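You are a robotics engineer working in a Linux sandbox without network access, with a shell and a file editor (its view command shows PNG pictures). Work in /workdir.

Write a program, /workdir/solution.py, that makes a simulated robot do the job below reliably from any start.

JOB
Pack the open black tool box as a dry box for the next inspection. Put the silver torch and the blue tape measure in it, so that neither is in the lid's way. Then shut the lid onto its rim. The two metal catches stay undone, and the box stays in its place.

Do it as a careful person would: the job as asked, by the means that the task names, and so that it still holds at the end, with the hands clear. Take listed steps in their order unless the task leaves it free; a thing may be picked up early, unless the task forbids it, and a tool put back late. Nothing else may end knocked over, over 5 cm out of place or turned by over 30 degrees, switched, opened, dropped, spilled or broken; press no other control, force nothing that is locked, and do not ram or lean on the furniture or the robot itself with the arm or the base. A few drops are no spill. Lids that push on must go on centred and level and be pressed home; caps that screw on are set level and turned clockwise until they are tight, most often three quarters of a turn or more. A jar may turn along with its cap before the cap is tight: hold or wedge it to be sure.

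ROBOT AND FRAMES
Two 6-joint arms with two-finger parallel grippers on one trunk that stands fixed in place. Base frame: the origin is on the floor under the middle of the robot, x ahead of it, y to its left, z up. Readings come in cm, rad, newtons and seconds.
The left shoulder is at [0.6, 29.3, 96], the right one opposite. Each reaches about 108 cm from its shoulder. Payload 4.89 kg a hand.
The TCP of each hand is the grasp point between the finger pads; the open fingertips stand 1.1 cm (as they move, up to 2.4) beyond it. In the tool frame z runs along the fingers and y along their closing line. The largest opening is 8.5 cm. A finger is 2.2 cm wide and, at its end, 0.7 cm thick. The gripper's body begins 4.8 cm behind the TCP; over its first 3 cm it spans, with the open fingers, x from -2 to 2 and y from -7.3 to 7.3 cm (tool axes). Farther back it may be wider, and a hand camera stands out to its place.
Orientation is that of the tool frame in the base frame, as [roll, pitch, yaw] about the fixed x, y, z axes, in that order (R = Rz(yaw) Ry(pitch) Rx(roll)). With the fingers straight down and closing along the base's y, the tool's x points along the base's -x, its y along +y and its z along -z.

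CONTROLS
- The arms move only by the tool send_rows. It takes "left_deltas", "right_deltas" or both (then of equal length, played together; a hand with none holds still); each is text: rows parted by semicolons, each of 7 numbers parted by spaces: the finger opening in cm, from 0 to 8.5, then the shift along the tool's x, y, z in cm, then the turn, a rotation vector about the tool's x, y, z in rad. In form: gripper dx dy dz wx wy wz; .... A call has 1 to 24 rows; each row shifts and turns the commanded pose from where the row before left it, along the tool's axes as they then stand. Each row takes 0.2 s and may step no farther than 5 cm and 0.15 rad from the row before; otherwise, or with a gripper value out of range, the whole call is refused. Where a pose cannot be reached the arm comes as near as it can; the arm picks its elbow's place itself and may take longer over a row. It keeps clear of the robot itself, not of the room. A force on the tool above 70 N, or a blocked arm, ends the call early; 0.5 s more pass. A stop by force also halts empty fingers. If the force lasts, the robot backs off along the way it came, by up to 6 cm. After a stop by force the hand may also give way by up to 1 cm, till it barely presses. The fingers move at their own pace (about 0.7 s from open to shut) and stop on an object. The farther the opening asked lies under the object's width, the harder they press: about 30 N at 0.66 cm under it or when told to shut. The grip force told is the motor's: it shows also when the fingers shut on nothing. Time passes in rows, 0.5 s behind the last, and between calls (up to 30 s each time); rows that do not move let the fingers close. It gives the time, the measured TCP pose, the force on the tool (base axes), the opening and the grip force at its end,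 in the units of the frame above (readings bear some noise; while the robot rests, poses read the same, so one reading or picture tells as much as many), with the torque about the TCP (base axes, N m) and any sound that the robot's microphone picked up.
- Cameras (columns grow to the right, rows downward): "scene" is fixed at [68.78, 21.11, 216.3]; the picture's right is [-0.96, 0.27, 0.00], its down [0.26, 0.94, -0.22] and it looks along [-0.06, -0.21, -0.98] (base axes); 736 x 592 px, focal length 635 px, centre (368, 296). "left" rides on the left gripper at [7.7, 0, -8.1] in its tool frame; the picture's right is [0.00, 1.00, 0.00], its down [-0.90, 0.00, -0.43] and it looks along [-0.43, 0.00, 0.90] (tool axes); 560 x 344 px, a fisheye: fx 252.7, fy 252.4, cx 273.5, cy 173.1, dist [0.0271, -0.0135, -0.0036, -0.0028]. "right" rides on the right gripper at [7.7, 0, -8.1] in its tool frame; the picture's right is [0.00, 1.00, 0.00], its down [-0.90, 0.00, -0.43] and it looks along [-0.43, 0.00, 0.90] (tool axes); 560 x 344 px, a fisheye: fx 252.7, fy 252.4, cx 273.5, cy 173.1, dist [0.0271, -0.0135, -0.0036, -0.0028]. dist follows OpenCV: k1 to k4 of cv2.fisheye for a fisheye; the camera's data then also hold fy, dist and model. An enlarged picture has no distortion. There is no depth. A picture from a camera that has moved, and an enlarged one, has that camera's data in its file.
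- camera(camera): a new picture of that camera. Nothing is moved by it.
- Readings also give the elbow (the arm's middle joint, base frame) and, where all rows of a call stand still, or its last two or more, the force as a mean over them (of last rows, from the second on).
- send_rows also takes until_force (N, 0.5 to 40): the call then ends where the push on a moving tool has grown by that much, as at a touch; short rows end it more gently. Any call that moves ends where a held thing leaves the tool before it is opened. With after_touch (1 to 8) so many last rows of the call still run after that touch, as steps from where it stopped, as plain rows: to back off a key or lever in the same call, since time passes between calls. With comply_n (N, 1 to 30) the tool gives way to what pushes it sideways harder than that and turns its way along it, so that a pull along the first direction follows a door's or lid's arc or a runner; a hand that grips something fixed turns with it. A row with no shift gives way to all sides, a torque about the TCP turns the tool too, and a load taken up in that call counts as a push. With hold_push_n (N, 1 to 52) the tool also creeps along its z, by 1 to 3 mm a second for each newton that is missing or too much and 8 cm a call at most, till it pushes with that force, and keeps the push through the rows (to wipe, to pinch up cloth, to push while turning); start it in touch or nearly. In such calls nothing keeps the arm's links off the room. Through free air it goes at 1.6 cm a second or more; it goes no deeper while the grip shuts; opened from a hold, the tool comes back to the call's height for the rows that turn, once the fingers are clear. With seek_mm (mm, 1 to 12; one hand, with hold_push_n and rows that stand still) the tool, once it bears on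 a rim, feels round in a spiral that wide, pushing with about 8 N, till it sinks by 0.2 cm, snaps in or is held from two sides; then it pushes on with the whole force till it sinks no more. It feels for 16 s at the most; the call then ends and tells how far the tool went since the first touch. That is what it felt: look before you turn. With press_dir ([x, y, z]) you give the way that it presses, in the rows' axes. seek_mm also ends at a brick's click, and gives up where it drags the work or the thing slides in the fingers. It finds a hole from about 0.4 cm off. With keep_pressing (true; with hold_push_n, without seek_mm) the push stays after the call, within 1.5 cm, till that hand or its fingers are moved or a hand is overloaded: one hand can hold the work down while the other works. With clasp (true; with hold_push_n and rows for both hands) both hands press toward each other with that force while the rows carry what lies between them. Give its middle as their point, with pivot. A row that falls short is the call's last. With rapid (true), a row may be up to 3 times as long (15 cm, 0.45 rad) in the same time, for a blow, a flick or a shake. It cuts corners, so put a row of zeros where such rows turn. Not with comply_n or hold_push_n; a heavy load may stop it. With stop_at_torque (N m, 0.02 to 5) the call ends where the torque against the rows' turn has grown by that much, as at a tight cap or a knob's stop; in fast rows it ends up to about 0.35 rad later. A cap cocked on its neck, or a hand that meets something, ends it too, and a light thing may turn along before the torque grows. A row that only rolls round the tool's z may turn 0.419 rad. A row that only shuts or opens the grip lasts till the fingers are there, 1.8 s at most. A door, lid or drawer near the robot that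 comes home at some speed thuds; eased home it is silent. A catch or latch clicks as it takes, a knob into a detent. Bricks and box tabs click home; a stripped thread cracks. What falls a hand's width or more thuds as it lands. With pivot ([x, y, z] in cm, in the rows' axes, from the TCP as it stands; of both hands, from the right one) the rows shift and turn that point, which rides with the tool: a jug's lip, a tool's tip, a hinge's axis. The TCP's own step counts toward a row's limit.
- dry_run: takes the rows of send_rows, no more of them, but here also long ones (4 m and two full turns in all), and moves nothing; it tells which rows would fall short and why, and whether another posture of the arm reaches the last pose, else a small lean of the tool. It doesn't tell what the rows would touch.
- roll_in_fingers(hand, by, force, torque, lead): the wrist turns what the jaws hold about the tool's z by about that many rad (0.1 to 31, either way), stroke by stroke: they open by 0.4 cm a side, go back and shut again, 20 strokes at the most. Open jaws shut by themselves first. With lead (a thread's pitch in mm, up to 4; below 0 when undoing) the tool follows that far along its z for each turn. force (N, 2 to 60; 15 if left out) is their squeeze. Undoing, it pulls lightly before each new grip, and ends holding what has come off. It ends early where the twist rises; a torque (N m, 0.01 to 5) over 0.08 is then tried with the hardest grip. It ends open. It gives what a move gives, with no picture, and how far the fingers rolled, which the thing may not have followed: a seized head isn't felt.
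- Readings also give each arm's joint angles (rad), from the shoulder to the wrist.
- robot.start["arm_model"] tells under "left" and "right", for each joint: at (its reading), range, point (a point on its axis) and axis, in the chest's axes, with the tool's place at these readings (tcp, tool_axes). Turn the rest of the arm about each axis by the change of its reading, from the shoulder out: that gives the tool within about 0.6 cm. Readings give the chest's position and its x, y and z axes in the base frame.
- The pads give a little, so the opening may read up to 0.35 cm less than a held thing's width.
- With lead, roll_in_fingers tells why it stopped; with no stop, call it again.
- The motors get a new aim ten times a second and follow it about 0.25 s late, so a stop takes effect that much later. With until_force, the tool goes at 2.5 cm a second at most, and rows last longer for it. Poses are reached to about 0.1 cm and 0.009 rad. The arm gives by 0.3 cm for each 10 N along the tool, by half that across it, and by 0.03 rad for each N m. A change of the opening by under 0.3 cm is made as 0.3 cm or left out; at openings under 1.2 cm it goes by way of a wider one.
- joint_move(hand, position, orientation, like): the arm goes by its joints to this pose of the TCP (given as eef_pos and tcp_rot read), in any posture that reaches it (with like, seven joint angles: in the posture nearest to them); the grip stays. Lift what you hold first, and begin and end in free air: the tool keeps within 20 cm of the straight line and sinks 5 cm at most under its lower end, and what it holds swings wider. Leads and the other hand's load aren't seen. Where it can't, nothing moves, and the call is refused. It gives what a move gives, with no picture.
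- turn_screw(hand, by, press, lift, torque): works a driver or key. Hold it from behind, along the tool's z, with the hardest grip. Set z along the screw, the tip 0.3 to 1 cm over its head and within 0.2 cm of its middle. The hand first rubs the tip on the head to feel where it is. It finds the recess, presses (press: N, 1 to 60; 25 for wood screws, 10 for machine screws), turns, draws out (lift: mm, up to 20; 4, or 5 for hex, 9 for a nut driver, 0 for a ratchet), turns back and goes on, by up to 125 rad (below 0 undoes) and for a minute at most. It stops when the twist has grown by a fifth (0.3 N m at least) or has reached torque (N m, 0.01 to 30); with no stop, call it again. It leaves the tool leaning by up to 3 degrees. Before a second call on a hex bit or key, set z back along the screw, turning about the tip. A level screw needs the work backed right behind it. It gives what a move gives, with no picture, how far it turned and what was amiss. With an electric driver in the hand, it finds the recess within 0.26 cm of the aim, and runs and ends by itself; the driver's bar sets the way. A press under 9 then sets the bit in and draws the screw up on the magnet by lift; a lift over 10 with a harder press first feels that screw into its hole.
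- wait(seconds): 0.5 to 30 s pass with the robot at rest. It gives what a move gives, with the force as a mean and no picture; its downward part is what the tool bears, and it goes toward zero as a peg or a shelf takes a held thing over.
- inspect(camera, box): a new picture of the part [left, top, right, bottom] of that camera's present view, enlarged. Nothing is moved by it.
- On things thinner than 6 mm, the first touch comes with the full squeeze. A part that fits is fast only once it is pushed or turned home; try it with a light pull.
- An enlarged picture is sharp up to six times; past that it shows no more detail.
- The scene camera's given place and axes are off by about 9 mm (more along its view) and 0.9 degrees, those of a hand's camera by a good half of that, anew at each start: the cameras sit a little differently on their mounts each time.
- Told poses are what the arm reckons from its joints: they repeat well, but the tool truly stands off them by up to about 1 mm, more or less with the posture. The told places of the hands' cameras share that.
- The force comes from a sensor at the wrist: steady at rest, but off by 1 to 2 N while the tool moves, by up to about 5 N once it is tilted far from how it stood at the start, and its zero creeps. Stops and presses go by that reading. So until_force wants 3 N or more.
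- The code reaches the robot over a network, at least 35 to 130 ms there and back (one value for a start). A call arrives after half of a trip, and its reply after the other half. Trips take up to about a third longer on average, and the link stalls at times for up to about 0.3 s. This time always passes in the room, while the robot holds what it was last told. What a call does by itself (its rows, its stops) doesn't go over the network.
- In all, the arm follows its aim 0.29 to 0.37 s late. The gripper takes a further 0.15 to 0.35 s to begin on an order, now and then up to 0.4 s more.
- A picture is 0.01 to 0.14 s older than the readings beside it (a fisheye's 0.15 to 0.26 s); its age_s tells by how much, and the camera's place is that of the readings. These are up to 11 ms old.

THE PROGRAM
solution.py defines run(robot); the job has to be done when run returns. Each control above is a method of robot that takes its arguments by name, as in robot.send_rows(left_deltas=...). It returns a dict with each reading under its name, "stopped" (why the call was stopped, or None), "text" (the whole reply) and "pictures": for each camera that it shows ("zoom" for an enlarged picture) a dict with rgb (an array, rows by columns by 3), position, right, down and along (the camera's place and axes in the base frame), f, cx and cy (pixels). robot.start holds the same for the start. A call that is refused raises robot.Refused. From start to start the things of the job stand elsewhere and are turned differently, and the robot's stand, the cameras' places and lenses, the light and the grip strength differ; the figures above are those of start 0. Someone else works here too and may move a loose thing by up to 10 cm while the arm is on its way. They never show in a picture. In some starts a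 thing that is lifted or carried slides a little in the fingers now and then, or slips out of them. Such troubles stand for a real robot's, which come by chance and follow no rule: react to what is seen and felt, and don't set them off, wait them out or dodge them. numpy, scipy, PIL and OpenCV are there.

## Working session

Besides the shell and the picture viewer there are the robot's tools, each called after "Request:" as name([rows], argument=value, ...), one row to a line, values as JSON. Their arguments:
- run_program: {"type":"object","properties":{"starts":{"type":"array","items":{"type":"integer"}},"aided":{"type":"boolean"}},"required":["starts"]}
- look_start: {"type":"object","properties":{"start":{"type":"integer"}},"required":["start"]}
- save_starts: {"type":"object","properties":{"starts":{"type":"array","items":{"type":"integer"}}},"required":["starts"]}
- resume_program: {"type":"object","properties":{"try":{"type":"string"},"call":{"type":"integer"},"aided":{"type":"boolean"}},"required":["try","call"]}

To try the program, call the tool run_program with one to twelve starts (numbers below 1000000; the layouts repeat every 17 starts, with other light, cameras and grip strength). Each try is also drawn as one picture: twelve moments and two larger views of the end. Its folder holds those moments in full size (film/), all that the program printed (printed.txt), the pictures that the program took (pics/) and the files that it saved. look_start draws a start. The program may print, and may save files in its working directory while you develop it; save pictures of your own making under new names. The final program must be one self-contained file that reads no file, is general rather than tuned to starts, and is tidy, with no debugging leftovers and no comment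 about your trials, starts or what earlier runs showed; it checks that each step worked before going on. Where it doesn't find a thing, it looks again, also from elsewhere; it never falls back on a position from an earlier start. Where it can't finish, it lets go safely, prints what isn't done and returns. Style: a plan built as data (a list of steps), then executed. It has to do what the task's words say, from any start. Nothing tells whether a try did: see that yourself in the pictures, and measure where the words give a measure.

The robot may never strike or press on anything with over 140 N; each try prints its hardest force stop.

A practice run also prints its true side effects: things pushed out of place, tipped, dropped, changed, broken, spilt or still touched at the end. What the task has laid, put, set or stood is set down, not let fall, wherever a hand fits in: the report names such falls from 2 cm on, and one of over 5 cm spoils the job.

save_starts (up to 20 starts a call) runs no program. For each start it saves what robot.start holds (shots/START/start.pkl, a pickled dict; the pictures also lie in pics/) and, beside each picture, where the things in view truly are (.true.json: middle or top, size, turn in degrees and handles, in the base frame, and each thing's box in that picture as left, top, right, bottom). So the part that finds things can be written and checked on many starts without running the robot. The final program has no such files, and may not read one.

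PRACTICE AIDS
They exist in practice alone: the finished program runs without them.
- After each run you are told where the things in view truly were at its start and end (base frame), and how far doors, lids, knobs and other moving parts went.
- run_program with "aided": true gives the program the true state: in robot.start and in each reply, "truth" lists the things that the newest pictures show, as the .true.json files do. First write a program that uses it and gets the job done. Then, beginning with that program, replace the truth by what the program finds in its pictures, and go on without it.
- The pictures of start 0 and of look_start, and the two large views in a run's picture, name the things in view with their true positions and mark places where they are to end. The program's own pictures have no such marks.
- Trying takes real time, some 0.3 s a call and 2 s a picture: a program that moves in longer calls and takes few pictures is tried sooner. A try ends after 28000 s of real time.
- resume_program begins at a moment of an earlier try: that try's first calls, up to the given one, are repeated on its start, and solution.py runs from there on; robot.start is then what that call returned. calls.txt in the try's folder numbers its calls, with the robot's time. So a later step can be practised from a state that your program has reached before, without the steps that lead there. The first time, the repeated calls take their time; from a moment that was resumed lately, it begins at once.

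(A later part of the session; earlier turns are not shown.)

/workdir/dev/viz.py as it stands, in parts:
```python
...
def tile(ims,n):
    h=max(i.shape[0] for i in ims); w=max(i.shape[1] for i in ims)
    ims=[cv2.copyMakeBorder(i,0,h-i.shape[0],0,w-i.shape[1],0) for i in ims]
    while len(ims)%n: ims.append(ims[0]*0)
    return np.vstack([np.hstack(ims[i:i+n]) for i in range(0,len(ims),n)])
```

```bash
cd /workdir; cat src/00_head.py src/40_room.py src/50_grasp.py
```

```text
"""Pack the torch and the tape measure into the tool box and ease its lid shut.

Lengths are in cm and angles in rad. A pose is a 4x4 matrix in the robot's base frame.
"""

import copy
import itertools
from dataclasses import dataclass, replace

import cv2
import numpy as np
from scipy import ndimage
from scipy.sparse import csr_matrix
from scipy.sparse.csgraph import dijkstra
from scipy.spatial.distance import cdist
from scipy.spatial.transform import Rotation

SIDES = ("left", "right")
FULL_OPENING = 8.5


class Trouble(Exception):
    """A step cannot be finished."""


# ---------------------------------------------------------------- free space and routes

CRUISE = 13.5     # above the bench: clear of the box's rim and of the things lying about


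def squeeze(gap, least, ample):
    """Cost of a gap: none when ample, 1 when least, infinite below that."""
    return np.where(gap < least, np.inf, np.clip((ample - gap) / (ample - least), 0, 1) ** 2)


class Room:
    """What is known of the surroundings."""

    def __init__(self):
        self.box = None
        self.lid = LID_OPEN
        self.things = {}
        self.arms = {}
        self.clutter = None
        self.bumps = []     # tool poses on the way to which a hand met something unseen

    @property
    def bench(self):
        return self.box[2, 3]

    def after(self, name, rest):
        """The room as it will be once a thing has been brought to this rest."""
        room = copy.copy(self)
        room.things = {**self.things, name: Sighting(self.things[name].form, rest)}
        return room

    def in_box(self, point):
        return bool((np.abs(local(self.box, point)[:2]) < [BOX_X, BOX_Y]).all())

    def box_distance(self, points, lid=None):
        lid = lid_pose(self.box, self.lid if lid is None else lid)
        return np.minimum(body_distance(local(self.box, points)), lid_distance(placed(np.linalg.inv(lid), points)))

    def gap(self, balls, side, ignore=None, lid=None):
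        """Clearance of each ball from the box, the lid, the job's things and the rest of the robot."""
        points = balls[..., :3]
        gap = np.minimum(self.box_distance(points, lid), np.hypot(points[..., 0], points[..., 1]) - 8)
        gap = np.minimum(gap, block_distance(points, [-15, -60, 0], [22, 60, 84]))
        others = [seen.balls() for name, seen in self.things.items() if name != ignore]
        others += [arm + [0, 0, 0, 4] for name, arm in self.arms.items() if name != side]
        others = np.vstack(others)
        nearest = (cdist(points.reshape(-1, 3), others[:, :3]) - others[:, 3]).min(1)
        return np.minimum(gap, nearest.reshape(gap.shape)) - balls[..., 3]

    def height(self, balls):
        """Clearance of each ball over the bench, which begins well ahead of the shoulders."""
        return np.where(balls[..., 0] > 30, balls[..., 2] - balls[..., 3] - self.bench, 99.0)

    def crowding(self, balls):
        """How deep the balls come into the space that other things on the bench may fill."""
        if self.clutter is None:
            return np.zeros(balls.shape[:-1])
        return np.maximum(1.0 + balls[..., 3] - self.clutter.distance(balls[..., :3]), 0)

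    def strain(self, arm, ways, opening, load=None, ignore=None, lid=None, touching=False):
        """Cost of each way (ways x poses x 4 x 4) for the arm; infinite where it collides or cannot reach."""
        joints = arm.inverse(ways)
        cost = 0.5 * squeeze(arm.slack(joints).min(-1), 0, 0.25)
        cost[np.abs(np.diff(np.nan_to_num(joints), axis=-2)).max((-1, -2), initial=0) > 1] = np.inf
        fit = np.isfinite(cost)
        links = arm.forward(joints[fit])[1]
        link_gap = np.minimum(self.gap(links, arm.side, ignore, lid), self.height(links) - 3).min((-1, -2))
        cost[fit] += squeeze(link_gap, 0.6, 4)
        links, fit = links[np.isfinite(cost[fit])], np.isfinite(cost)
        hand = carried(ways[fit], hand_balls(opening)[..., FINGER_BALLS * touching:, :])
        cost[fit] += (squeeze(self.gap(hand, arm.side, ignore, lid).min((-1, -2)), 0.4, 2.5)
                      + squeeze(self.height(hand[..., FINGER_BALLS - HAND_BALLS:, :]).min((-1, -2)), 0.8, 2.5)
                      + 0.5 * squeeze(arm.self_gap(ways[fit], links).min(-1), 0, 3)
                      + 0.6 * (self.crowding(hand).max((-1, -2)) + self.crowding(links).max((-1, -2))))
        if load is not None:
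            load = np.broadcast_to(load, (len(ways),) + load.shape[-2:])[fit, None]
            cost[fit] += squeeze(self.gap(carried(ways[fit], load), arm.side, ignore).min((-1, -2)), -0.4, 2.5)
        return cost

    def shunned(self, poses):
        """Extra cost of tool poses that are much like one that ended in a bump."""
        cost = np.zeros(len(poses))
        for bump in self.bumps:
            alike = np.minimum(poses[:, :3, 2] @ bump[:3, 2], np.abs(poses[:, :3, 1] @ bump[:3, 1]))
            cost += 2 * ramp(alike, 0.85, 1) * (np.linalg.norm(poses[:, :3, 3] - bump[:3, 3], axis=1) < 4)
        return cost

    def fall_risk(self, points):
        """Extra cost of carrying a thing high, or beyond the bench."""
        risk = np.maximum(points[..., 2] - self.bench - CRUISE - 8, 0) / 15
        return risk if self.clutter is None else risk + np.clip(1 - self.clutter.inland(points) / 6, 0, 2)


class RoadMap:
    """Free routes of one arm between two postures; links between postures are checked only when they are wanted."""

    SWAY = np.array([70.0, 70, 50, 30, 25, 8])     # about how far each joint moves the arm, in cm a radian

    def __init__(self, room, arm, start, goal, opening, load=None):
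        self.room, self.arm, self.load, self.ends = room, arm, load, np.stack([start, goal])
        self.tool = hand_balls(opening) if load is None else np.vstack([hand_balls(opening), load])
        self.end_gaps = self.assess(self.ends)[0]

    def assess(self, joints):
        """The least clearance at each posture, and the toll for passing through it."""
        poses, links = self.arm.forward(joints)
        balls = np.concatenate([links, carried(poses, self.tool)], -2)
        gap = np.minimum(self.room.gap(balls, self.arm.side), self.room.height(balls) - CRUISE + 2.5).min(-1)
        gap = np.minimum(gap, self.arm.self_gap(poses, links) + 1.5)
        toll = 1 + 0.6 * np.clip(4.5 - gap, 0, 3)
        return gap, toll if self.load is None else toll + self.room.fall_risk(poses[..., :3, 3])

    def postures(self, a, b):
        return np.linspace(a, b, int(np.linalg.norm((b - a) * self.SWAY) / 1.2) + 2)

    def search(self, nodes, neighbours, berth):
        """The stops on the cheapest free way from the first node to the second, or None."""
        length, tolls = cdist(nodes * self.SWAY, nodes * self.SWAY), self.assess(nodes)[1]
        near = length <= np.sort(length, 1)[:, min(neighbours, len(nodes) - 1), None]
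        near[:2, :2] = True
        cost, checked = np.where(near | near.T, length * np.minimum(tolls[:, None], tolls) + 3, 0), set()
        links = csr_matrix(cost)
        for _ in range(400):
            total, before = dijkstra(links, indices=0, return_predecessors=True)
            if not np.isfinite(total[1]):
                break
            stops = [1]
            while stops[0] != 0:
                stops.insert(0, before[stops[0]])
            fresh = set(zip(stops, stops[1:])) - checked
            if not fresh:
                return nodes[stops]
            for a, b in fresh:
                joints = self.postures(nodes[a], nodes[b])
                gap, toll = self.assess(joints)
                needed = (self.end_gaps - 0.2 + 0.08 * cdist(joints * self.SWAY, self.ends * self.SWAY)).min(-1)
                free = (gap > np.minimum(needed, berth)).all()
                links[a, b] = links[b, a] = length[a, b] * toll.mean() + 3 if free else np.inf
                checked.update({(a, b), (b, a)})
        return None

    def route(self, trail):
        """Postures along a free way, or None. The arm's trail is part of the map, so that it finds its way back."""
        (start, goal), random = self.ends, np.random.default_rng(0)
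        for count, spread, berth in ((400, 0.3, 2.0), (1500, 0.5, 2.0), (2500, 0.6, 1.0)):
            jitter = random.normal(0, spread, (count, 6)) * random.uniform(0.1, 1, (count, 1)) * [1, 1, 1, 0.7, 0.7, 1]
            jitter[:, 3] += jitter[:, 1] + jitter[:, 2]
            nodes = start + random.uniform(-0.3, 1.3, (count, 1)).clip(0, 1) * (goal - start) + jitter
            nodes = np.vstack([nodes[self.arm.slack(nodes) > 0], *trail[-60:]])
            stops = self.search(np.vstack([self.ends, nodes[self.assess(nodes)[0] > berth + 0.3]]), 14, berth)
            if stops is not None:
                stops = self.search(np.vstack([self.ends, stops[1:-1], (stops[1:] + stops[:-1]) / 2]), 99, berth)
                return np.vstack([self.postures(a, b) for a, b in zip(stops, stops[1:])])
        return None


# ---------------------------------------------------------------- planning the moves

STANDOFF = 9.0
TIP_CLEARANCE = 0.15     # between the fingertips and the ground under a thing
WAY_POSES = 4
DETOUR = 1.5     # cost of setting a thing down on the way to the box


def ways_out(poses, top):
    """Three ways from each pose up to a height: back then up, straight back, and straight up."""
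    back = -poses[:, :3, 2]
    part = np.arange(1, WAY_POSES + 1)[:, None] / WAY_POSES
    ways = []
    for first, second in ((back, 0 * back + UP), (back, back), (0 * back + UP, 0 * back + UP)):
        near = STANDOFF * first[:, None]
        rest = np.maximum(top - poses[:, 2, 3] - near[:, 0, 2], 0.1) / np.maximum(second[:, 2], 0.2)
        offsets = np.concatenate([0 * near, part * near, near + part * (rest[:, None] * second)[:, None]], 1)
        ways.append(shifted(poses[:, None], offsets))
    return np.stack(ways, 1)


def grips(hold, opening):
    """Tool poses in the thing's frame, with the thing's pose in the tool frame and a cost for each."""
    found, tip = [], fingertip(hold.width)
    corners = np.vstack([grid([-1.1, 1.1], [-w / 2 - 0.7, w / 2 + 0.7], [fingertip(w)]) for w in (hold.width, opening)])
    for pitch, roll, flip in grid(either_way(*hold.pitches), either_way(*hold.rolls), [0, np.pi]):
        square = turn([0, 1, 0], pitch) @ np.diag([-1.0, 1, -1]) @ turn(UP, flip)
        axes = turn([1, 0, 0], roll) @ square
        lowest = hold.frame[2, 3] + (corners @ axes.T)[:, 2].min()
        back = max(tip - 1.7, (TIP_CLEARANCE - lowest) / -axes[2, 2])
        sight = unit(axes @ (CAMERA_IN_TOOL[:3, 3] - [0, 0, STANDOFF]))
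        if tip - back < 0.25 or sight[2] < 0.5:
            continue
        tool, gripped = (hold.frame @ frame(-back * way[:, 2], way) for way in (axes, axes if hold.round else square))
        shallow = max(1.5 - tip + back, 0)     # a thing between the very tips is lost as soon as it slides
        cost = hold.dislike + 0.35 * pitch ** 2 + (1.5 if hold.round else 8) * roll ** 2 + 4 * shallow ** 2
        found.append((tool, np.linalg.inv(gripped), cost))
    return [np.array(column) for column in zip(*found)]


@dataclass
class Reach:
    """A way for one hand between a contact pose (first) and free air (last)."""

    side: str
    way: np.ndarray
    opening: float
    hold: Hold
    held: np.ndarray      # the thing's pose in the tool frame
    cost: float

    @property
    def rest(self):
        """The thing's pose while the hand is at the contact pose."""
        return self.way[0] @ self.held


@dataclass
class Move:
    """A pick-up and a set-down of a thing."""

    name: str
    pick: Reach
    drop: Reach
    cost: float


def rests_in_box(room, arm, form):
    """Poses of a thing on the box's floor, with a cost each: best off the walls, with half the box left free."""
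    spots = grid(np.linspace(-15, 15, 11), [-4.5, -2, 0, 2, 4.5], np.radians(np.arange(0, 360, 15)))
    rests = standing(spots[:, 0], spots[:, 1], WALL, spots[:, 2])
    balls = carried(rests, form.balls)
    spare = ([BOX_X - WALL, BOX_Y - WALL] - np.abs(balls[..., :2]) - balls[..., 3:]).min((-1, -2))
    half = np.tanh(0.15 * spots[:, 0])
    cost = 0.6 * squeeze(spare, 1.5, 4.5) + 0.25 * (1 - np.abs(half)) - 0.1 * half * room.box[1, 0] * arm.mirror[1]
    return room.box @ rests[np.isfinite(cost)], cost[np.isfinite(cost)]


def rests_on_bench(room, arms, name, form):
    """Poses of a thing on the bare bench, each with the cost of taking it on from there into the box."""
    spots = grid(np.arange(44, 86, 3.5), np.arange(-52, 53, 4.0), np.radians(np.arange(0, 360, 30)))
    rests = standing(spots[:, 0], spots[:, 1], room.bench, spots[:, 2])
    balls = carried(rests, form.balls)
    spare = np.minimum(room.gap(balls, None, name), room.clutter.bare_round(balls[..., :3]) - balls[..., 3]).min(-1)
    rests, spare = rests[spare > 1.5], spare[spare > 1.5]
    hold, onward = form.holds[0], np.full(len(rests), np.inf)
    opening = hold.opening(2.6)
    for tool, held, wish in zip(*grips(replace(hold, pitches=(15, 45), rolls=()), opening)):
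        ways = ways_out(rests @ tool, room.bench + CRUISE + 7)[:, 0, ::4]
        for arm in arms.values():
            drop = plan_set_down(room, arm, name, form, hold, held, *rests_in_box(room, arm, form))
            if drop is not None:
                onward = np.minimum(onward, wish + drop.cost + room.strain(arm, ways, opening, ignore=name))
    cost = onward + 0.6 * squeeze(spare, 1.5, 6)
    return rests[cost < 4], cost[cost < 4]


def plan_set_down(room, arm, name, form, hold, held, rests, wish, joints=None):
    """The best way to set a held thing down at one of these rests, coming from a posture; None if there is none."""
    ways = ways_out(rests @ np.linalg.inv(held), room.bench + CRUISE + 7)
    load, opening = carried(held, form.balls), hold.opening(1.8)
    wish = wish + room.shunned(ways[:, 0, 0])
    if joints is not None:
        wish = wish + np.nan_to_num(np.abs(arm.inverse(ways[:, 0, 0]) - joints)) @ [0.4, 0.1, 0.1, 0.1, 0.1, 0.05]
    at_rest = room.strain(arm, ways[:, 0, :1], opening, load, name) + wish
    best = np.argsort(at_rest)[:min(np.isfinite(at_rest).sum(), 80)]
    ways, wish = ways[best].reshape(-1, *ways.shape[2:]), np.repeat(wish[best], ways.shape[1])
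    cost = room.strain(arm, ways, opening, load, name) + wish
    if not np.isfinite(cost).any():
        return None
    return Reach(arm.side, ways[cost.argmin()], opening, hold, held, cost.min())


def pick_ups(room, arms, name):
    """All the ways to take hold of a thing, the best first."""
    seen, options = room.things[name], []
    for hold, (spare, penalty) in itertools.product(seen.form.holds, ((2.6, 0), (1.4, 0.6))):
        opening = hold.opening(spare)
        tools, helds, wishes = grips(hold, opening)
        all_ways = ways_out(seen.pose @ tools, room.bench + CRUISE + 7)
        for arm in arms.values():
            cost = np.stack([room.strain(arm, ways, opening, carried(helds, seen.form.balls), name)
                             for ways in np.swapaxes(all_ways, 0, 1)], 1) + [0, 0.03, 0.06]
            cost[np.abs((seen.pose @ tools)[:, 2, 1]) > 0.05, 2] = np.inf     # rolled jaws cannot come straight down
            total = cost.min(1) + wishes + penalty + room.shunned(seen.pose @ tools)
            options += [Reach(arm.side, all_ways[i, cost[i].argmin()], opening, hold, helds[i], total[i])
                        for i in np.flatnonzero(np.isfinite(total))]
    return sorted(options, key=lambda reach: reach.cost)


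def plan_move(room, arms, name):
    """The best move for a thing, or None.

    It goes into the box, unless the lid bars the arm that can take it: then it goes to where the other arm can.
    """
    form, options, best = room.things[name].form, pick_ups(room, arms, name), None
    for detour in (0, DETOUR):
        rests, tried = {}, set()
        for pick in options:
            if best is not None and pick.cost + detour + 0.5 > best.cost:
                break
            arm, grip = arms[pick.side], (pick.side, pick.held.tobytes())
            if grip in tried:
                continue
            tried.add(grip)
            if not rests:
                rests = (dict.fromkeys(SIDES, rests_on_bench(room, arms, name, form)) if detour else
                         {side: rests_in_box(room, arms[side], form) for side in SIDES})
            posture = arm.inverse(pick.way[0])
            drop = plan_set_down(room, arm, name, form, pick.hold, pick.held, *rests[pick.side], posture)
            if drop is not None and (best is None or pick.cost + drop.cost + detour < best.cost):
                best = Move(name, pick, drop, pick.cost + drop.cost + detour)
    return best


def plan_packing(room, arms, waiting):
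    """The best first move, such that it also leaves a way for the thing that comes after it; or None."""
    best, best_cost = None, np.inf
    for name in waiting:
        move = plan_move(room, arms, name)
        if move is None:
            continue
        later = [plan_move(room.after(name, move.drop.rest), arms, other) for other in waiting if other != name]
        cost = move.cost + sum(99 if then is None else then.cost for then in later)
        if cost < best_cost - 0.3:
            best, best_cost = move, cost
        if best_cost < 2:
            break
    return best
```

```bash
cd /workdir; cat src/70_body.py; ls runs/041_start332 runs/041_start332/*/ | head -80; cat runs/041_start332/printed.txt; cat runs/041_start332/calls.txt | cut -c1-200
```

```text
# ---------------------------------------------------------------- moving

ROWS_A_CALL = 24


def paced(poses, openings, step, angle):
    """The way through these poses, cut into even rows of at most this step and angle."""
    moves = np.linalg.inv(poses[:-1]) @ poses[1:]
    spins = Rotation.from_matrix(moves[:, :3, :3]).as_rotvec()
    rows = np.maximum(np.linalg.norm(moves[:, :3, 3], axis=1) / step, np.linalg.norm(spins, axis=1) / angle)
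    rows = np.concatenate([[0], np.cumsum(np.maximum(rows, np.abs(np.diff(openings))) + 1e-6)])
    at = np.interp(np.linspace(0, rows[-1], int(np.ceil(rows[-1])) + 1)[1:], rows, np.arange(len(poses)))
    leg = np.minimum(at.astype(int), len(moves) - 1)
    part = (at - leg)[:, None]
    return (poses[leg] @ frame(part * moves[leg, :3, 3], Rotation.from_rotvec(part * spins[leg]).as_matrix()),
            np.interp(at, np.arange(len(poses)), openings))


class Body:
    """The robot's arms: their readings, and moves along given tool poses."""

    def __init__(self, robot, room):
        self.robot, self.room, self.reading = robot, room, robot.start
        self.arms = {side: Arm(side, robot.start) for side in SIDES}
        self.asked = dict.fromkeys(SIDES, FULL_OPENING)
        self.trails = {side: [] for side in SIDES}
        for side in SIDES:
            self.note_rest(side)

    def note_rest(self, side):
        """Tell the room where this arm waits while the other works."""
        hand = carried(self.pose(side), np.array([[0, 0, -4, 7.0], [2, 0, -13, 8.0]]))
        self.room.arms[side] = np.vstack([self.arms[side].forward(self.joints(side))[1][::2], hand])

    def pose(self, side):
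        axes = Rotation.from_euler("xyz", self.reading[side + "_tcp_rot"]).as_matrix()
        return frame(self.reading[side + "_eef_pos"], axes)

    def joints(self, side):
        return np.delete(self.reading[side + "_joint angles"], 2)

    def width(self, side):
        return self.reading[side + "_grip_width"]

    def laden(self, side):
        """Whether there is anything between the shut fingers."""
        return self.asked[side] == 0 and self.width(side) > 0.5

    def holds(self, side, width):
        """Whether the fingers press on something about this wide."""
        return self.laden(side) and abs(self.width(side) - width) < 0.45 + 0.12 * width

    def balls(self):
        """Balls that fill both arms and hands."""
        return np.vstack([part for side, arm in self.arms.items() for part in (
            arm.forward(self.joints(side))[1], carried(self.pose(side), hand_balls(self.width(side))))])

    def send(self, side, poses, openings, **options):
        """One call that takes the tool through these poses, a row each; gives why it was stopped, or None."""
        moves = np.linalg.inv(np.concatenate([self.pose(side)[None], poses[:-1]])) @ poses
        rows = np.column_stack([openings, moves[:, :3, 3], Rotation.from_matrix(moves[:, :3, :3]).as_rotvec()])
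        text = "; ".join(" ".join(f"{value:.4f}" for value in row) for row in rows)
        self.reading = self.robot.send_rows(**{side + "_deltas": text}, **options)
        self.asked[side] = openings[-1]
        return self.reading["stopped"]

    def follow(self, side, poses, openings=None, step=3.5, angle=0.12, **options):
        """Take the tool through these poses; gives why it was stopped, or None."""
        poses = np.concatenate([self.pose(side)[None], np.reshape(poses, (-1, 4, 4))])
        openings = np.broadcast_to(self.asked[side] if openings is None else openings, len(poses) - 1)
        poses, openings = paced(poses, np.concatenate([openings[:1], openings]), step, angle)
        poses, openings = np.concatenate([poses, poses[-1:]]), np.append(openings, openings[-1])
        for part in np.array_split(np.arange(len(poses)), -(-len(poses) // ROWS_A_CALL)):
            stopped = self.send(side, poses[part], openings[part], **options)
            if stopped or np.linalg.norm(self.pose(side)[:3, 3] - poses[part[-1], :3, 3]) > 1.2:
                return stopped or "fell short"
        return None

    def grip(self, side, opening):
        """Move the fingers and give them time to get there."""
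        return self.send(side, np.stack([self.pose(side)] * 3), np.full(3, float(opening)))

    def settle(self):
        self.reading = self.robot.wait(seconds=0.5)

    def glide(self, side, goal, load=None):
        """Go to a pose in free air by a free route; gives why it was stopped, or None."""
        arm = self.arms[side]
        roads = RoadMap(self.room, arm, self.joints(side), arm.inverse(goal), self.width(side), load)
        way = roads.route(self.trails[side])
        if way is None:
            return "no free route"
        self.trails[side] += list(way[::10])
        pace = {} if load is None else dict(step=2.5, angle=0.1)
        return self.follow(side, arm.forward(way[1:])[0], **pace)

    def park(self, side):
        """Take a hand out of the way, beside its shoulder."""
        home = frame([28, 50, 130] * self.arms[side].mirror, np.diag([-1.0, 1, -1]))
        if np.linalg.norm(self.pose(side)[:3, 3] - home[:3, 3]) > 2:
            stopped = self.glide(side, home) and self.glide(side, home)
            if stopped:
                raise Trouble(f"the {side} arm did not get out of the way ({stopped})")
            self.note_rest(side)
            self.trails[side].clear()

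    def travel(self, side, goal, load=None):
        """Glide to a pose once the other arm is out of the way."""
        self.park(SIDES[side == "left"])
        return self.glide(side, goal, load)


runs/041_start332:
calls.txt
film
film.png
pics
printed.txt
solution.py

runs/041_start332/film/:
00_0s.png
01_16s.png
02_42s.png
03_64s.png
04_85s.png
05_121s.png
06_148s.png
07_179s.png
08_207s.png
09_249s.png
10_311s.png
11_347s.png

runs/041_start332/pics/:
000_left.json
000_left.png
000_right.json
000_right.png
000_scene.json
000_scene.png
005_scene.json
005_scene.png
010_left.json
010_left.png
016_left.json
016_left.png
019_left.json
019_left.png
025_right.json
025_right.png
030_right.json
030_right.png
034_right.json
034_right.png
038_right.json
038_right.png
042_right.json
042_right.png
048_left.json
048_left.png
052_left.json
052_left.png
057_left.json
057_left.png
061_left.json
061_left.png
067_left.json
067_left.png
069_scene.json
069_scene.png
076_left.json
076_left.png
084_right.json
084_right.png
087_right.json
087_right.png
095_scene.json
095_scene.png
097_scene.json
097_scene.png
100_left.json
100_left.png
105_left.json
105_left.png
111_right.json
111_right.png
114_right.json
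114_right.png
117_right.json
117_right.png
122_right.json
Done: find and measure the open box.
Done: find the torch and the tape measure.
Done: put the first of the two into the box.
The torch has slipped out of the fingers.
Stopped: the torch was not found. Not done: put the second into the box; see that both lie inside, under the rim; shut the lid onto its rim; take the hands clear.
1 4.8 s send_rows
2 7.8 s send_rows
3 8.8 s wait
4 8.9 s camera
5 12.8 s send_rows
6 16.3 s send_rows
7 17.3 s wait
8 17.4 s camera
9 21.8 s send_rows
10 26.1 s send_rows
11 27.2 s wait
12 27.2 s camera
13 31.0 s send_rows
14 32.1 s wait
15 32.1 s camera
16 37.2 s send_rows
17 42.2 s send_rows
18 43.3 s wait
19 43.4 s camera
20 47.0 s send_rows
21 50.5 s send_rows
22 51.5 s wait
23 51.6 s camera
24 55.4 s send_rows
25 56.5 s wait
26 56.5 s camera
27 64.0 s send_rows
28 65.1 s wait
29 65.1 s camera
30 68.9 s send_rows
31 70.0 s wait
32 70.0 s camera
33 79.1 s send_rows
34 84.7 s send_rows
35 85.8 s wait
36 85.8 s camera
37 91.2 s send_rows
38 92.3 s wait
39 92.3 s camera
40 104.1 s send_rows
41 108.0 s send_rows
42 109.0 s wait
43 109.1 s camera
44 114.0 s send_rows
45 115.0 s wait
46 115.0 s camera
47 117.3 s send_rows
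48 121.1 s send_rows
49 124.9 s send_rows
50 126.0 s wait
51 126.0 s camera
52 127.1 s wait
53 127.1 s camera
54 131.8 s send_rows
55 135.7 s send_rows
56 137.7 s send_rows
57 140.8 s send_rows
58 141.8 s wait
59 141.9 s camera
60 148.1 s send_rows
61 151.3 s send_rows
62 154.8 s send_rows
63 160.3 s send_rows
64 161.4 s wait
65 161.4 s camera
66 166.1 s send_rows
67 167.2 s wait
68 167.2 s camera
69 169.2 s send_rows
70 172.4 s send_rows
71 174.6 s send_rows
72 178.3 s send_rows
73 179.3 s wait
74 179.4 s camera
75 180.5 s wait
76 180.5 s camera
77 184.6 s send_rows
78 185.7 s wait
79 185.7 s camera
80 189.7 s send_rows
81 193.7 s send_rows
82 194.7 s wait
83 194.8 s camera
84 198.7 s send_rows
85 202.3 s send_rows
86 207.3 s send_rows
87 208.3 s wait
88 208.4 s camera
89 212.2 s send_rows
90 213.2 s wait
91 213.3 s camera
92 215.8 s send_rows
93 216.8 s wait
94 216.9 s camera
95 221.8 s send_rows
96 226.1 s send_rows
97 227.1 s wait
98 227.2 s camera
99 232.5 s send_rows
100 236.1 s send_rows
101 237.2 s wait
102 237.2 s camera
103 242.8 s send_rows
104 243.9 s wait
105 243.9 s camera
106 249.2 s send_rows
107 253.8 s send_rows
108 254.9 s wait
109 254.9 s camera
110 258.7 s send_rows
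111 259.8 s wait
112 259.8 s camera
113 262.1 s send_rows
114 263.1 s wait
115 263.2 s camera
116 267.2 s send_rows
117 271.1 s send_rows
118 272.2 s wait
119 272.2 s camera
120 276.2 s send_rows
121 277.2 s wait
122 277.3 s camera
123 281.0 s send_rows
124 284.3 s send_rows
125 285.4 s wait
126 285.4 s camera
127 289.5 s send_rows
128 294.3 s send_rows
129 295.4 s wait
130 295.4 s camera
131 299.1 s send_rows
132 302.6 s send_rows
133 303.7 s wait
134 303.7 s camera
135 306.2 s send_rows
136 307.2 s wait
137 307.3 s camera
138 311.1 s send_rows
139 314.6 s send_rows
140 315.6 s wait
141 315.7 s camera
142 322.5 s send_rows
143 327.3 s send_rows
144 328.4 s wait
145 328.4 s camera
146 332.2 s send_rows
147 333.3 s wait
148 333.3 s camera
149 335.2 s send_rows
150 336.2 s wait
151 336.3 s camera
152 340.9 s send_rows
153 341.9 s wait
154 342.0 s camera
155 347.3 s send_rows
```

View /workdir/runs/041_start332/film.png

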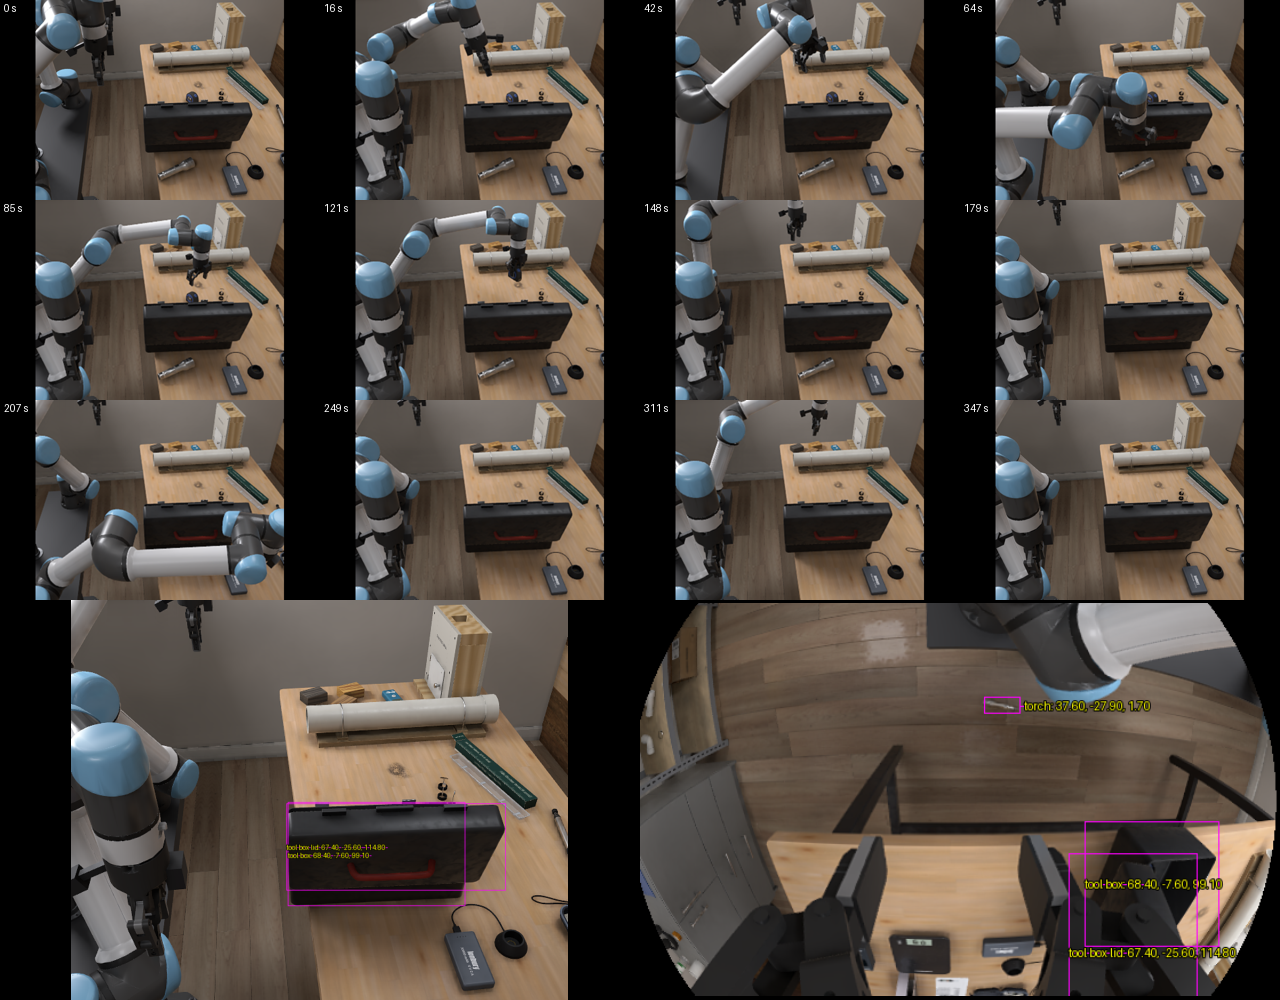

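```bash
cd /workdir; ls runs/041_start332/pics/*.png | xargs -n1 basename | tr '\n' ' '; cat dev/common.py; cat dev/sheet.py; cat dev/hook.py; cat dev/build.sh
```

```text
000_left.png 000_right.png 000_scene.png 005_scene.png 010_left.png 016_left.png 019_left.png 025_right.png 030_right.png 034_right.png 038_right.png 042_right.png 048_left.png 052_left.png 057_left.png 061_left.png 067_left.png 069_scene.png 076_left.png 084_right.png 087_right.png 095_scene.png 097_scene.png 100_left.png 105_left.png 111_right.png 114_right.png 117_right.png 122_right.png 127_left.png 130_left.png 135_right.png 138_right.png 142_right.png 146_right.png 150_right.png 154_right.png 159_left.png 163_left.png 166_left.png 171_left.png 176_right.png 179_right.png 182_right.png 185_right.png import sys,json,pickle,time; sys.path.insert(0,'/workdir/dev')
from lib import *
np.set_printoptions(precision=2,suppress=True,linewidth=160)
def start(s):
    d=pickle.load(open(f'/workdir/shots/{s}/start.pkl','rb'))
    if 'pictures' not in d: d['pictures']={c:d[c] for c in ('scene','left','right')}
    return d
def truth(s):
    T={}
    for c in ['scene','left','right']:
        for t in json.load(open(f'/workdir/shots/{s}/pics/000_{c}.true.json'))['things']: T[t['name']]=t
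    return T
def tpose(t): return frame([*t['centre'][:2],t['foot_top_z'][0]],turn(UP,np.radians(t['yaw'])))
def home(arm): return frame(np.array([28,50,130.])*arm.mirror,np.diag([-1.,1,-1]))
def mkroom(box,torch,tape,arms):
    r=Room(); r.box=box; r.things={'torch':Sighting(FORMS["torch"][0],torch),'tape measure':Sighting(FORMS["tape measure"][0],tape)}
    for h,a in arms.items(): 
        p,l=a.forward(a.inverse(home(a))); r.arms[h]=np.vstack([l[::2],carried(p,np.array([[0,0,-4,7.],[0,0,-13,7]]))])
    return r
def reading_balls(d,arms):
    out=[]
    for h,a in arms.items():
        P=frame(d[h+'_eef_pos'],Rotation.from_euler('xyz',d[h+'_tcp_rot']).as_matrix())
        out+=[a.forward(np.delete(d[h+'_joint angles'],2))[1],carried(P,hand_balls(d[h+'_grip_width']))]
    return np.vstack(out)
def start_views(s):
    d=start(s); arms={h:Arm(h,d) for h in SIDES}; b=reading_balls(d,arms)
    return {c:View(d['pictures'][c],Mount([.9,.9,1.3],.9) if c=='scene' else Mount([.5,.5,.5],.5),b) for c in ('scene','left','right')}
import glob
def replay(run):
    """views of a logged run: list of (index,camera,View,truth)"""
    st,log=pickle.load(open(glob.glob(f'/workdir/runs/{run}*/log.pkl')[0],'rb'))
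    arms={h:Arm(h,st) for h in SIDES}
    M={'scene':Mount([.9,.9,1.3],.9),'left':Mount([.5,.5,.5],.5),'right':Mount([.5,.5,.5],.5)}
    b=reading_balls(st,arms); out=[]
    for c in M: out.append((0,c,View(st['pictures'][c],M[c],b),st.get('truth')))
    for i,(name,kw,r) in enumerate(log):
        if 'left_eef_pos' in r: b=reading_balls(r,arms)
        if name=='camera': c=kw['camera']; out.append((i+1,c,View(r['pictures'][c],M[c],b),r.get('truth')))
    return out,M,st,log
def true_box(s):
    T=truth(s%17); B=tpose(T['tool box'])@frame([0,0.41,0]); return B
def berr(b,B): return np.array([*(b[:3,3]-B[:3,3]),np.degrees((yaw_of(b)-yaw_of(B)+np.pi)%(2*np.pi)-np.pi)])
def draw_box(v,box,angle=LID_OPEN,scale=2):
    im=cv2.resize(v.rgb[:,:,::-1],None,fx=scale,fy=scale,interpolation=cv2.INTER_CUBIC)
    im=np.clip(255*(im/255.)**0.6,0,255).astype(np.uint8)
    for part in box_parts(box,angle):
        for u in v.pixels(outline(part,v.pose[:3,3])): cv2.circle(im,(int((u[0]+.5)*scale),int((u[1]+.5)*scale)),1,(0,255,0),-1)
    return im
def fitted(s):
    V,M,st,log=replay(f'01[01]_start{s}'); b,e=pickle.load(open('/workdir/dev/fits.pkl','rb'))[s]
    for c in M: M[c].error=e[c]
    r=Room(); r.box=b; return [v for _,_,v,_ in V],r,st
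def terr(seen,t,name):
    e=berr(seen.pose,tpose(t)); return '%d [%5.1f %5.1f %4.0f] %.2f'%([f is seen.form for f in FORMS[name]].index(True),e[0],e[1],e[3],seen.score)
def full_room(s):
    vs,r,st=fitted(s); T=truth(s%17); arms={h:Arm(h,st) for h in SIDES}
    r2=mkroom(r.box,tpose(T['torch']),tpose(T['tape measure']),arms); r2.clutter=Clutter(r2,vs); return r2,arms,vs
class FakeClutter:
    def __init__(s,edge): s.e=edge
    def inland(s,p): return p[...,0]-s.e
    def distance(s,p): return np.minimum(block_distance(p,[58,47.5,0],[125,60.5,105]),block_distance(p,[88,-70,0],[130,70,96]))
    def bare_round(s,p): return np.minimum(np.minimum(s.inland(p)-1.5,86-p[...,0]),np.minimum(46-p[...,1],62+p[...,1]))
def random_room(seed,arms):
    g=np.random.default_rng(seed)
    while True:
        box=standing(g.uniform(60,76),g.uniform(-10,10),93,g.uniform(-np.pi,np.pi))
        edge=g.choice([46.5,51,57])
        if placed(box,grid([-20,20],[-10.4,10.4],[0]))[:,0].min()>edge-2: break
    def free(p,balls):
        l=local(box,carried(p,balls)[:,:3]); return block_distance(l[:,:2],[-20,-15.5],[20,17]).min()>6 and carried(p,balls)[:,0].min()>edge+2.5
    while True:
        torch=standing(g.uniform(57,76),g.uniform(-56,-22),93,g.uniform(-3.14,3.14))
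        if free(torch,FORMS['torch'][0].balls): break
    while True:
        tape=standing(g.uniform(54,82),g.uniform(16,43),93,g.uniform(-3.14,3.14))
        if free(tape,FORMS['tape measure'][0].balls): break
    r=mkroom(box,torch,tape,arms); r.clutter=FakeClutter(edge); return r
import sys,glob,cv2
from viz import tile
d=sys.argv[1]; fs=sorted(glob.glob(d+'/pics/*.png')); 
a,b=(int(sys.argv[2]),int(sys.argv[3])) if len(sys.argv)>3 else (0,999)
fs=[f for f in fs if 'scene' not in f and a<=int(f.split('/')[-1][:3])<=b]
ims=[]
for f in fs:
    im=cv2.imread(f); cv2.putText(im,f.split('/')[-1],(5,20),0,0.6,(0,255,0),2); ims.append(im)
cv2.imwrite('/workdir/view/a.png',tile(ims,3))


# ---- dev hook
import pickle as _pickle, time as _time, traceback as _tb
class _Spy:
    def __init__(s, robot):
        s._r = robot; s.start = robot.start; s.Refused = robot.Refused; s.log = []
    def __getattr__(s, name):
        f = getattr(s._r, name)
        def call(**kw):
            r = f(**kw); s.log.append((name, kw, r))
            if r.get('stopped') and 'as much as was asked' not in r['stopped']: _say('[stopped]', r['stopped'][:90])
            for l in r.get('text', '').split('\n'):
                if 'heard' in l or 'out of reach' in l: _say('[!]', l[:170])
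            return r
        return call
_spy = None; _lines = []
def _say(*a): _lines.append(' '.join(str(x) for x in ('#%d' % len(_spy.log),) + a))
def _wrap(owner, name, tell):
    f = owner[name] if isinstance(owner, dict) else getattr(owner, name)
    def g(*a, **k):
        r = f(*a, **k)
        try: t = tell(r, *a, **k)
        except Exception as e: t = 'tell failed %r' % e
        if t: _say(name, t)
        return r
    if isinstance(owner, dict): owner[name] = g
    else: setattr(owner, name, g)
def _lidnow(b): return [t.get('now') for t in b.reading.get('truth', []) if t['name'] == 'tool box lid']
def _sg(r, name): return '%s %s yaw %.0f form %d score %.2f' % (name[:4], r.place.round(1), np.degrees(yaw_of(r.pose)), [f is r.form for f in FORMS[name]].index(True), r.score)
_wrap(globals(), 'find_again', lambda r, room, v, name, e: 'spot %s off %.1f %.0f' % (_sg(r, name), np.linalg.norm(r.place - e.place), np.degrees((yaw_of(r.pose) - yaw_of(e.pose) + np.pi) % (2 * np.pi) - np.pi)))
_wrap(Job, 'locate', lambda r, s, name, v: 'spot ' + _sg(s.room.things[name], name))
_wrap(Job, 'measure_box', lambda r, s: '%s %.1f %.2f' % (s.room.box[:3, 3].round(2), np.degrees(yaw_of(s.room.box)), outline_support(s.survey, s.room.box, LID_OPEN)))
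_wrap(Body, 'grip', lambda r, s, side, o: 'width %.2f' % s.width(side) if o == 0 else None)
_wrap(Job, 'move_thing', lambda r, *a: None if r else 'False')
_wrap(Job, 'set_down', lambda r, s, d: '%s off %s' % (r, (s.body.pose(d.side) - d.way[0])[:3, 3].round(2)))
_wrap(globals(), 'plan_packing', lambda r, room, arms, w: '%s NONE' % w if r is None else '%s %s hold %d cost %.2f+%.2f to %s' % (r.name[:4], r.pick.side, [h is r.pick.hold for h in room.things[r.name].form.holds].index(True), r.pick.cost, r.drop.cost, r.drop.rest[:3, 3].round(1)))
_wrap(globals(), 'plan_lid', lambda r, *a: 'NONE' if r is None else '%s %s' % (r[0], r[1][1].kind))
_wrap(globals(), 'measure_lid', lambda r, v, box: '%.0f shift %s support %.2f' % (np.degrees(r[0]), (r[1] - box)[:2, 3].round(2), r[2]))
_wrap(Body, 'glide', lambda r, *a, **k: r)
_inlid = [False]
_wrap(Body, 'follow', lambda r, s, side, *a, **k: ('%s F %s w %.2f lid %s' % (r and r[:18], s.reading[side + '_ft_force'], s.width(side), _lidnow(s))) if _inlid[0] or (r and k.get('until_force') == TOUCH) else None)
_lead = Job.lead_lid
def _lead2(s, *a):
    _inlid[0] = True; _lead(s, *a); _inlid[0] = False
Job.lead_lid = _lead2
PLAN[0] = (PLAN[0][0], Job.measure_box)
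_run = run
def run(robot):
    global _spy
    np.set_printoptions(precision=2, suppress=True, linewidth=160)
    _spy = _Spy(robot); t = _time.process_time(); _lines.clear()
    globals()['print'] = lambda *a: _say(*a)
    try: _run(_spy)
    except Exception: _say(_tb.format_exc())
    del globals()['print']
    open('trace.txt', 'w').write('\n'.join(_lines) + '\n')
    print('\n'.join(l for l in _lines if any(k in l for k in ('[', 'glide', 'Stopped', 'slipped', 'moved', 'Traceback', 'False', 'NONE')) and not any(k in l for k in ('spot', 'measure_box', 'set_down True', 'follow None', 'measure_lid 0')) and ('plan_packing' not in l or 'NONE' in l))[-900:])
    print('cpu %.1f' % (_time.process_time() - t), _lines[-1])
    _pickle.dump((robot.start, _spy.log), open('log.pkl', 'wb'))
#!/bin/bash
cd /workdir; cat src/[0-9]*.py > dev/lib.py; cp dev/lib.py solution.py; for f in "$@"; do cat $f >> solution.py; done
```

```bash
cd /workdir/dev; python - <<'E'
import cv2
from viz import tile
d='/workdir/runs/041_start332/pics/'
ims=[]
for f in ['084_right','087_right','069_scene','095_scene']:
    im=cv2.imread(d+f+'.png'); im=cv2.resize(im,(640,int(640*im.shape[0]/im.shape[1]))); 
    im=cv2.copyMakeBorder(im,0,520-im.shape[0],0,0,cv2.BORDER_CONSTANT)
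    cv2.putText(im,f,(5,20),0,0.6,(0,255,0),2); ims.append(im)
cv2.imwrite('/workdir/view/a.png',tile(ims,2))
E
cat /workdir/runs/041_start332/pics/084_right.json /workdir/runs/041_start332/pics/087_right.json; cat slips.py; cat ../src/20_shapes.py
```

```text
{"position": [43.09, -34.73, 106.79], "right": [-0.3282, 0.9446, -0.0005], "down": [0.5304, 0.1848, 0.8274], "along": [0.7817, 0.2712, -0.5616], "f": 252.7, "cx": 273.5, "cy": 173.1, "fy": 252.4, "dist": [0.0271, -0.0135, -0.0036, -0.0028], "model": "fisheye", "age_s": 0.187}{"position": [47.24, -33.13, 98.99], "right": [-0.32, 0.9474, -0.0004], "down": [0.533, 0.1804, 0.8266], "along": [0.7833, 0.2643, -0.5627], "f": 252.7, "cx": 273.5, "cy": 173.1, "fy": 252.4, "dist": [0.0271, -0.0135, -0.0036, -0.0028], "model": "fisheye", "age_s": 0.179}import pickle, glob, sys, numpy as np
from scipy.spatial.transform import Rotation as R
for path in sorted(glob.glob('runs/0%s*_start*/log.pkl' % (sys.argv[1] if len(sys.argv)>1 else ''))):
    try: st, log = pickle.load(open(path,'rb'))
    except Exception as e: continue
    g=None
    for i,(n,kw,r) in enumerate(log):
        if n!='send_rows': continue
        side='left' if 'left_deltas' in kw else 'right'
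        w=r[side+'_grip_width']; P=np.array(r[side+'_eef_pos']); M=R.from_euler('xyz', r[side+'_tcp_rot']).as_matrix()
        if r[side+'_gripper_force']>15 and 2.3<w<7.6 and g is None and P[2]<100: g=(r['time_s'],P,M,w,r[side+'_gripper_force'])
        elif 'left the tool' in (r.get('stopped') or '') and g:
            kind='torch' if g[3]<3.1 else 'other'
            depth=2.34-(g[1][2]-94.82)/-g[2][2,2]
            print(path[5:-8],i+1,kind,'w0 %.2f F %.0f depth %.2f roll %.0f pitch %.0f | t %.1f rise %.1f w %.2f F %.0f'%(g[3],g[4],depth,np.degrees(np.arcsin(g[2][2,1])),np.degrees(np.arcsin(g[2][2,0])),r['time_s']-g[0],P[2]-g[1][2],w,r[side+'_gripper_force']),'thud' in r['text']); g=None
        elif r[side+'_gripper_force']<15: g=None
# ---------------------------------------------------------------- shapes of the things

# Box frame: origin under its middle, x along the hinge, y towards the hinge, z up.
# Lid frame: origin on the hinge, axes as those of the box while the lid is shut.
BOX_X, BOX_Y, BOX_Z = 19.92, 10.35, 12.05
WALL = 0.4
HINGE = np.array([0.0, 10.6, 12.4])
LID_OPEN = np.radians(105)
LID_FRONT, LID_DEPTH = -20.97, 5.37
TAB_FRONT, TAB_UNDER, TAB_TOP = -22.25, 0.25, 0.95
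BAR = np.array([0.0, -10.6, 8.65])
BAR_WIDTH = 1.25
CATCH_X = 11.2


def lid_pose(box, angle):
    return box @ frame(HINGE, turn([-1, 0, 0], angle))


def body_distance(points):
    """Distance from points of the box frame to its walls and catches."""
    outer = block_distance(points, [-BOX_X, -BOX_Y, 0], [BOX_X, BOX_Y, BOX_Z])
    inner = block_distance(points, [WALL - BOX_X, WALL - BOX_Y, -99], [BOX_X - WALL, BOX_Y - WALL, 99])
    folded = np.concatenate([np.abs(points[..., :1]), points[..., 1:]], -1)
    catch = block_distance(folded, [CATCH_X - 2.3, -15.5, 6.8], [CATCH_X + 2.3, -BOX_Y, 10.0])
    return np.minimum(np.maximum(outer, -inner), catch)


def lid_distance(points):
    """Distance from points of the lid frame to the lid with its tabs and handle."""
    outer = block_distance(points, [-BOX_X, LID_FRONT, 0], [BOX_X, -0.2, LID_DEPTH])
    inner = block_distance(points, [WALL - BOX_X, LID_FRONT + WALL, -99], [BOX_X - WALL, -0.6, LID_DEPTH - WALL])
    tabs = block_distance(points, [-13.6, TAB_FRONT, 0], [13.6, LID_FRONT, 1.2])
    handle = block_distance(points, [-7.5, BAR[1] - 0.7, LID_DEPTH], [7.5, BAR[1] + 0.7, BAR[2] + 0.7])
    return np.minimum(np.maximum(outer, -inner), np.minimum(tabs, handle))


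def rounded_slab(half_x, half_y, radius, z, middle_y=0.0):
    """Corners of a level rectangle with rounded corners."""
    angle = np.linspace(0, np.pi / 2, 5)
    quarter = np.column_stack([half_x + radius * (np.cos(angle) - 1), half_y + radius * (np.sin(angle) - 1), 0 * angle])
    return np.vstack([quarter * [sx, sy, 0] for sx in (-1, 1) for sy in (-1, 1)]) + [0, middle_y, z]


def box_parts(box, angle, margin=0.0):
    """The box and its lid as two convex parts."""
    def slabs(layers, middle_y):
        return np.vstack([rounded_slab(BOX_X + margin - inset, BOX_Y + margin - inset, 1.25, z, middle_y)
                          for inset, z in layers])

    body = slabs([(0.19, 0), (0, BOX_Z + margin)], 0)
    lid = slabs([(0, 0.08 - margin), (0, LID_DEPTH + margin - 0.27), (0.3, LID_DEPTH + margin)], LID_FRONT + BOX_Y)
    return [placed(box, body), placed(lid_pose(box, angle), lid)]


def box_fittings(box, angle):
    """Roomy convex parts round the catches, the carry handle and the lid's tabs."""
    catches = [placed(box, grid([x - 3, x + 3], [-16.0, -BOX_Y], [6.3, 10.6])) for x in (-CATCH_X, CATCH_X)]
    on_lid = [grid([-8.3, 8.3], [-11.8, -9.4], [LID_DEPTH, 9.7])]
    on_lid += [grid([x - half, x + half], [TAB_FRONT - 0.3, LID_FRONT], [0, 1.4])
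               for x, half in ((0, 3.7), (-CATCH_X, 2.6), (CATCH_X, 2.6))]
    return catches + [placed(lid_pose(box, angle), part) for part in on_lid]


@dataclass
class Hold:
    """A place at which a thing can be gripped."""

    frame: np.ndarray      # in the thing's frame: its origin goes between the pads, which close along its y
    width: float           # across the jaws
    slide: float           # how far the thing may slide down in them and still be held
    pitches: tuple         # leans of the hand about y, either way, in degrees
    rolls: tuple = ()      # the same about x
    dislike: float = 0.0
    round: bool = False    # the thing keeps its pose when it is gripped with a roll

    def opening(self, spare):
        return min(self.width + spare, FULL_OPENING)


@dataclass
class Form:
    """One way in which a thing rests. Its frame lies under its middle, with z up."""

    balls: np.ndarray      # x, y, z and radius of the balls that fill it
    parts: list            # convex parts as (corners, whether the part has the thing's colour)
    colour: str
    sure: float            # the score from which a match in the pictures is this thing
    holds: list


def ring(centre, radius, first, second):
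    angle = np.linspace(0, 2 * np.pi, 16, endpoint=False)[:, None]
    return centre + radius * (np.cos(angle) * first + np.sin(angle) * second)


def torch_form():
    """The torch, lying with its head at +x. Its flanks and ends mirror the bench, so only its core looks silver."""
    def axis(x):
        return np.array([x, 0, 1.93 + 0.055 * x])

    def radius(x):
        return np.interp(x, [2.6, 4.6], [1.5, 2.2])

    def core(*stations):
        return np.vstack([ring(axis(x) + 0.15 * radius(x) * UP, 0.7 * radius(x), [0, 1, 0], UP) for x in stations])

    balls = np.array([[*axis(x), radius(x) + 0.15] for x in (-7, -5, -3, -1, 1, 3, 5, 6.8)])
    holds = [Hold(frame(axis(x)), 2 * radius(x), 2.0, (15, 30, 45, 55), (10, 20, 25), dislike, True)
             for x, dislike in ((-2, 0), (-4, 0.5), (-6.2, 1.5), (6.4, 1.5))]     # all of them off the switch
    parts = [(core(-8.2, 2.6), True), (core(2.6, 4.6, 8.2), True), (core(-8.3), False), (core(8.3), False)]
    return Form(balls, parts, "silver", 0.6, holds)


def tape_forms():
    """The tape measure standing on its sole, and lying on either cheek."""
    hub, x, y = np.array([-0.25, 0, 3.35]), np.array([1.0, 0, 0]), np.array([0, 1.0, 0])
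    foot = grid([0, 3.55], [-1.5, 1.5], [0, 2.5])
    case = np.vstack([foot] + [ring(hub + side * y, 3.3, x, UP) for side in (-1.5, 1.5)])
    parts = [(case, False), (ring(hub + 3.45 * unit(0.85 * x + UP), 0.9, y, unit(x - 0.85 * UP)), True)]
    parts += [(np.vstack([ring(hub + side * k * y, 2.7, x, UP) for k in (1.55, 1.9)]), True) for side in (-1, 1)]
    balls = np.column_stack([grid([-1.7, 1.7], [0], [2.0, 4.8]), np.full(4, 2.15)])
    by_cheeks = Hold(frame(hub + 0.25 * UP), 3.4, 5.0, (15, 30, 45, 60), (8, 16))
    by_ends = Hold(standing(0, 0, 3.9, np.pi / 2), 7.2, 4.0, (15, 30, 45), dislike=0.5)
    forms = [Form(balls, parts, "blue", 0.35, [by_cheeks, by_ends])]
    for side in (-1, 1):
        lying = frame([0, side * hub[2], 1.7], turn(x, side * np.pi / 2))
        holds = [Hold(standing(0, 0, 1.7, yaw), width, 3.0, (15, 30, 45), dislike=0.3 * yaw)
                 for yaw, width in ((0, 6.7), (np.pi / 2, 7.2))]
        turned = [(placed(lying, corners), blue) for corners, blue in parts]
        forms.append(Form(carried(lying, balls), turned, "blue", 0.35, holds))
    return forms


FORMS = {"torch": [torch_form()], "tape measure": tape_forms()}


@dataclass
class Sighting:
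    form: Form
    pose: np.ndarray
    score: float = 0.0

    def balls(self):
        return carried(self.pose, self.form.balls)

    @property
    def place(self):
        return self.pose[:3, 3]

    @property
    def sure(self):
        return self.score >= self.form.sure

    def bears_out(self, other):
        """Whether this is a fair match at about the same pose as another sighting."""
        return (self.score > 0.6 * self.form.sure and self.form is other.form
                and np.linalg.norm(self.place - other.place) < 1.5
                and np.cos(yaw_of(self.pose) - yaw_of(other.pose)) > np.cos(0.22))
```

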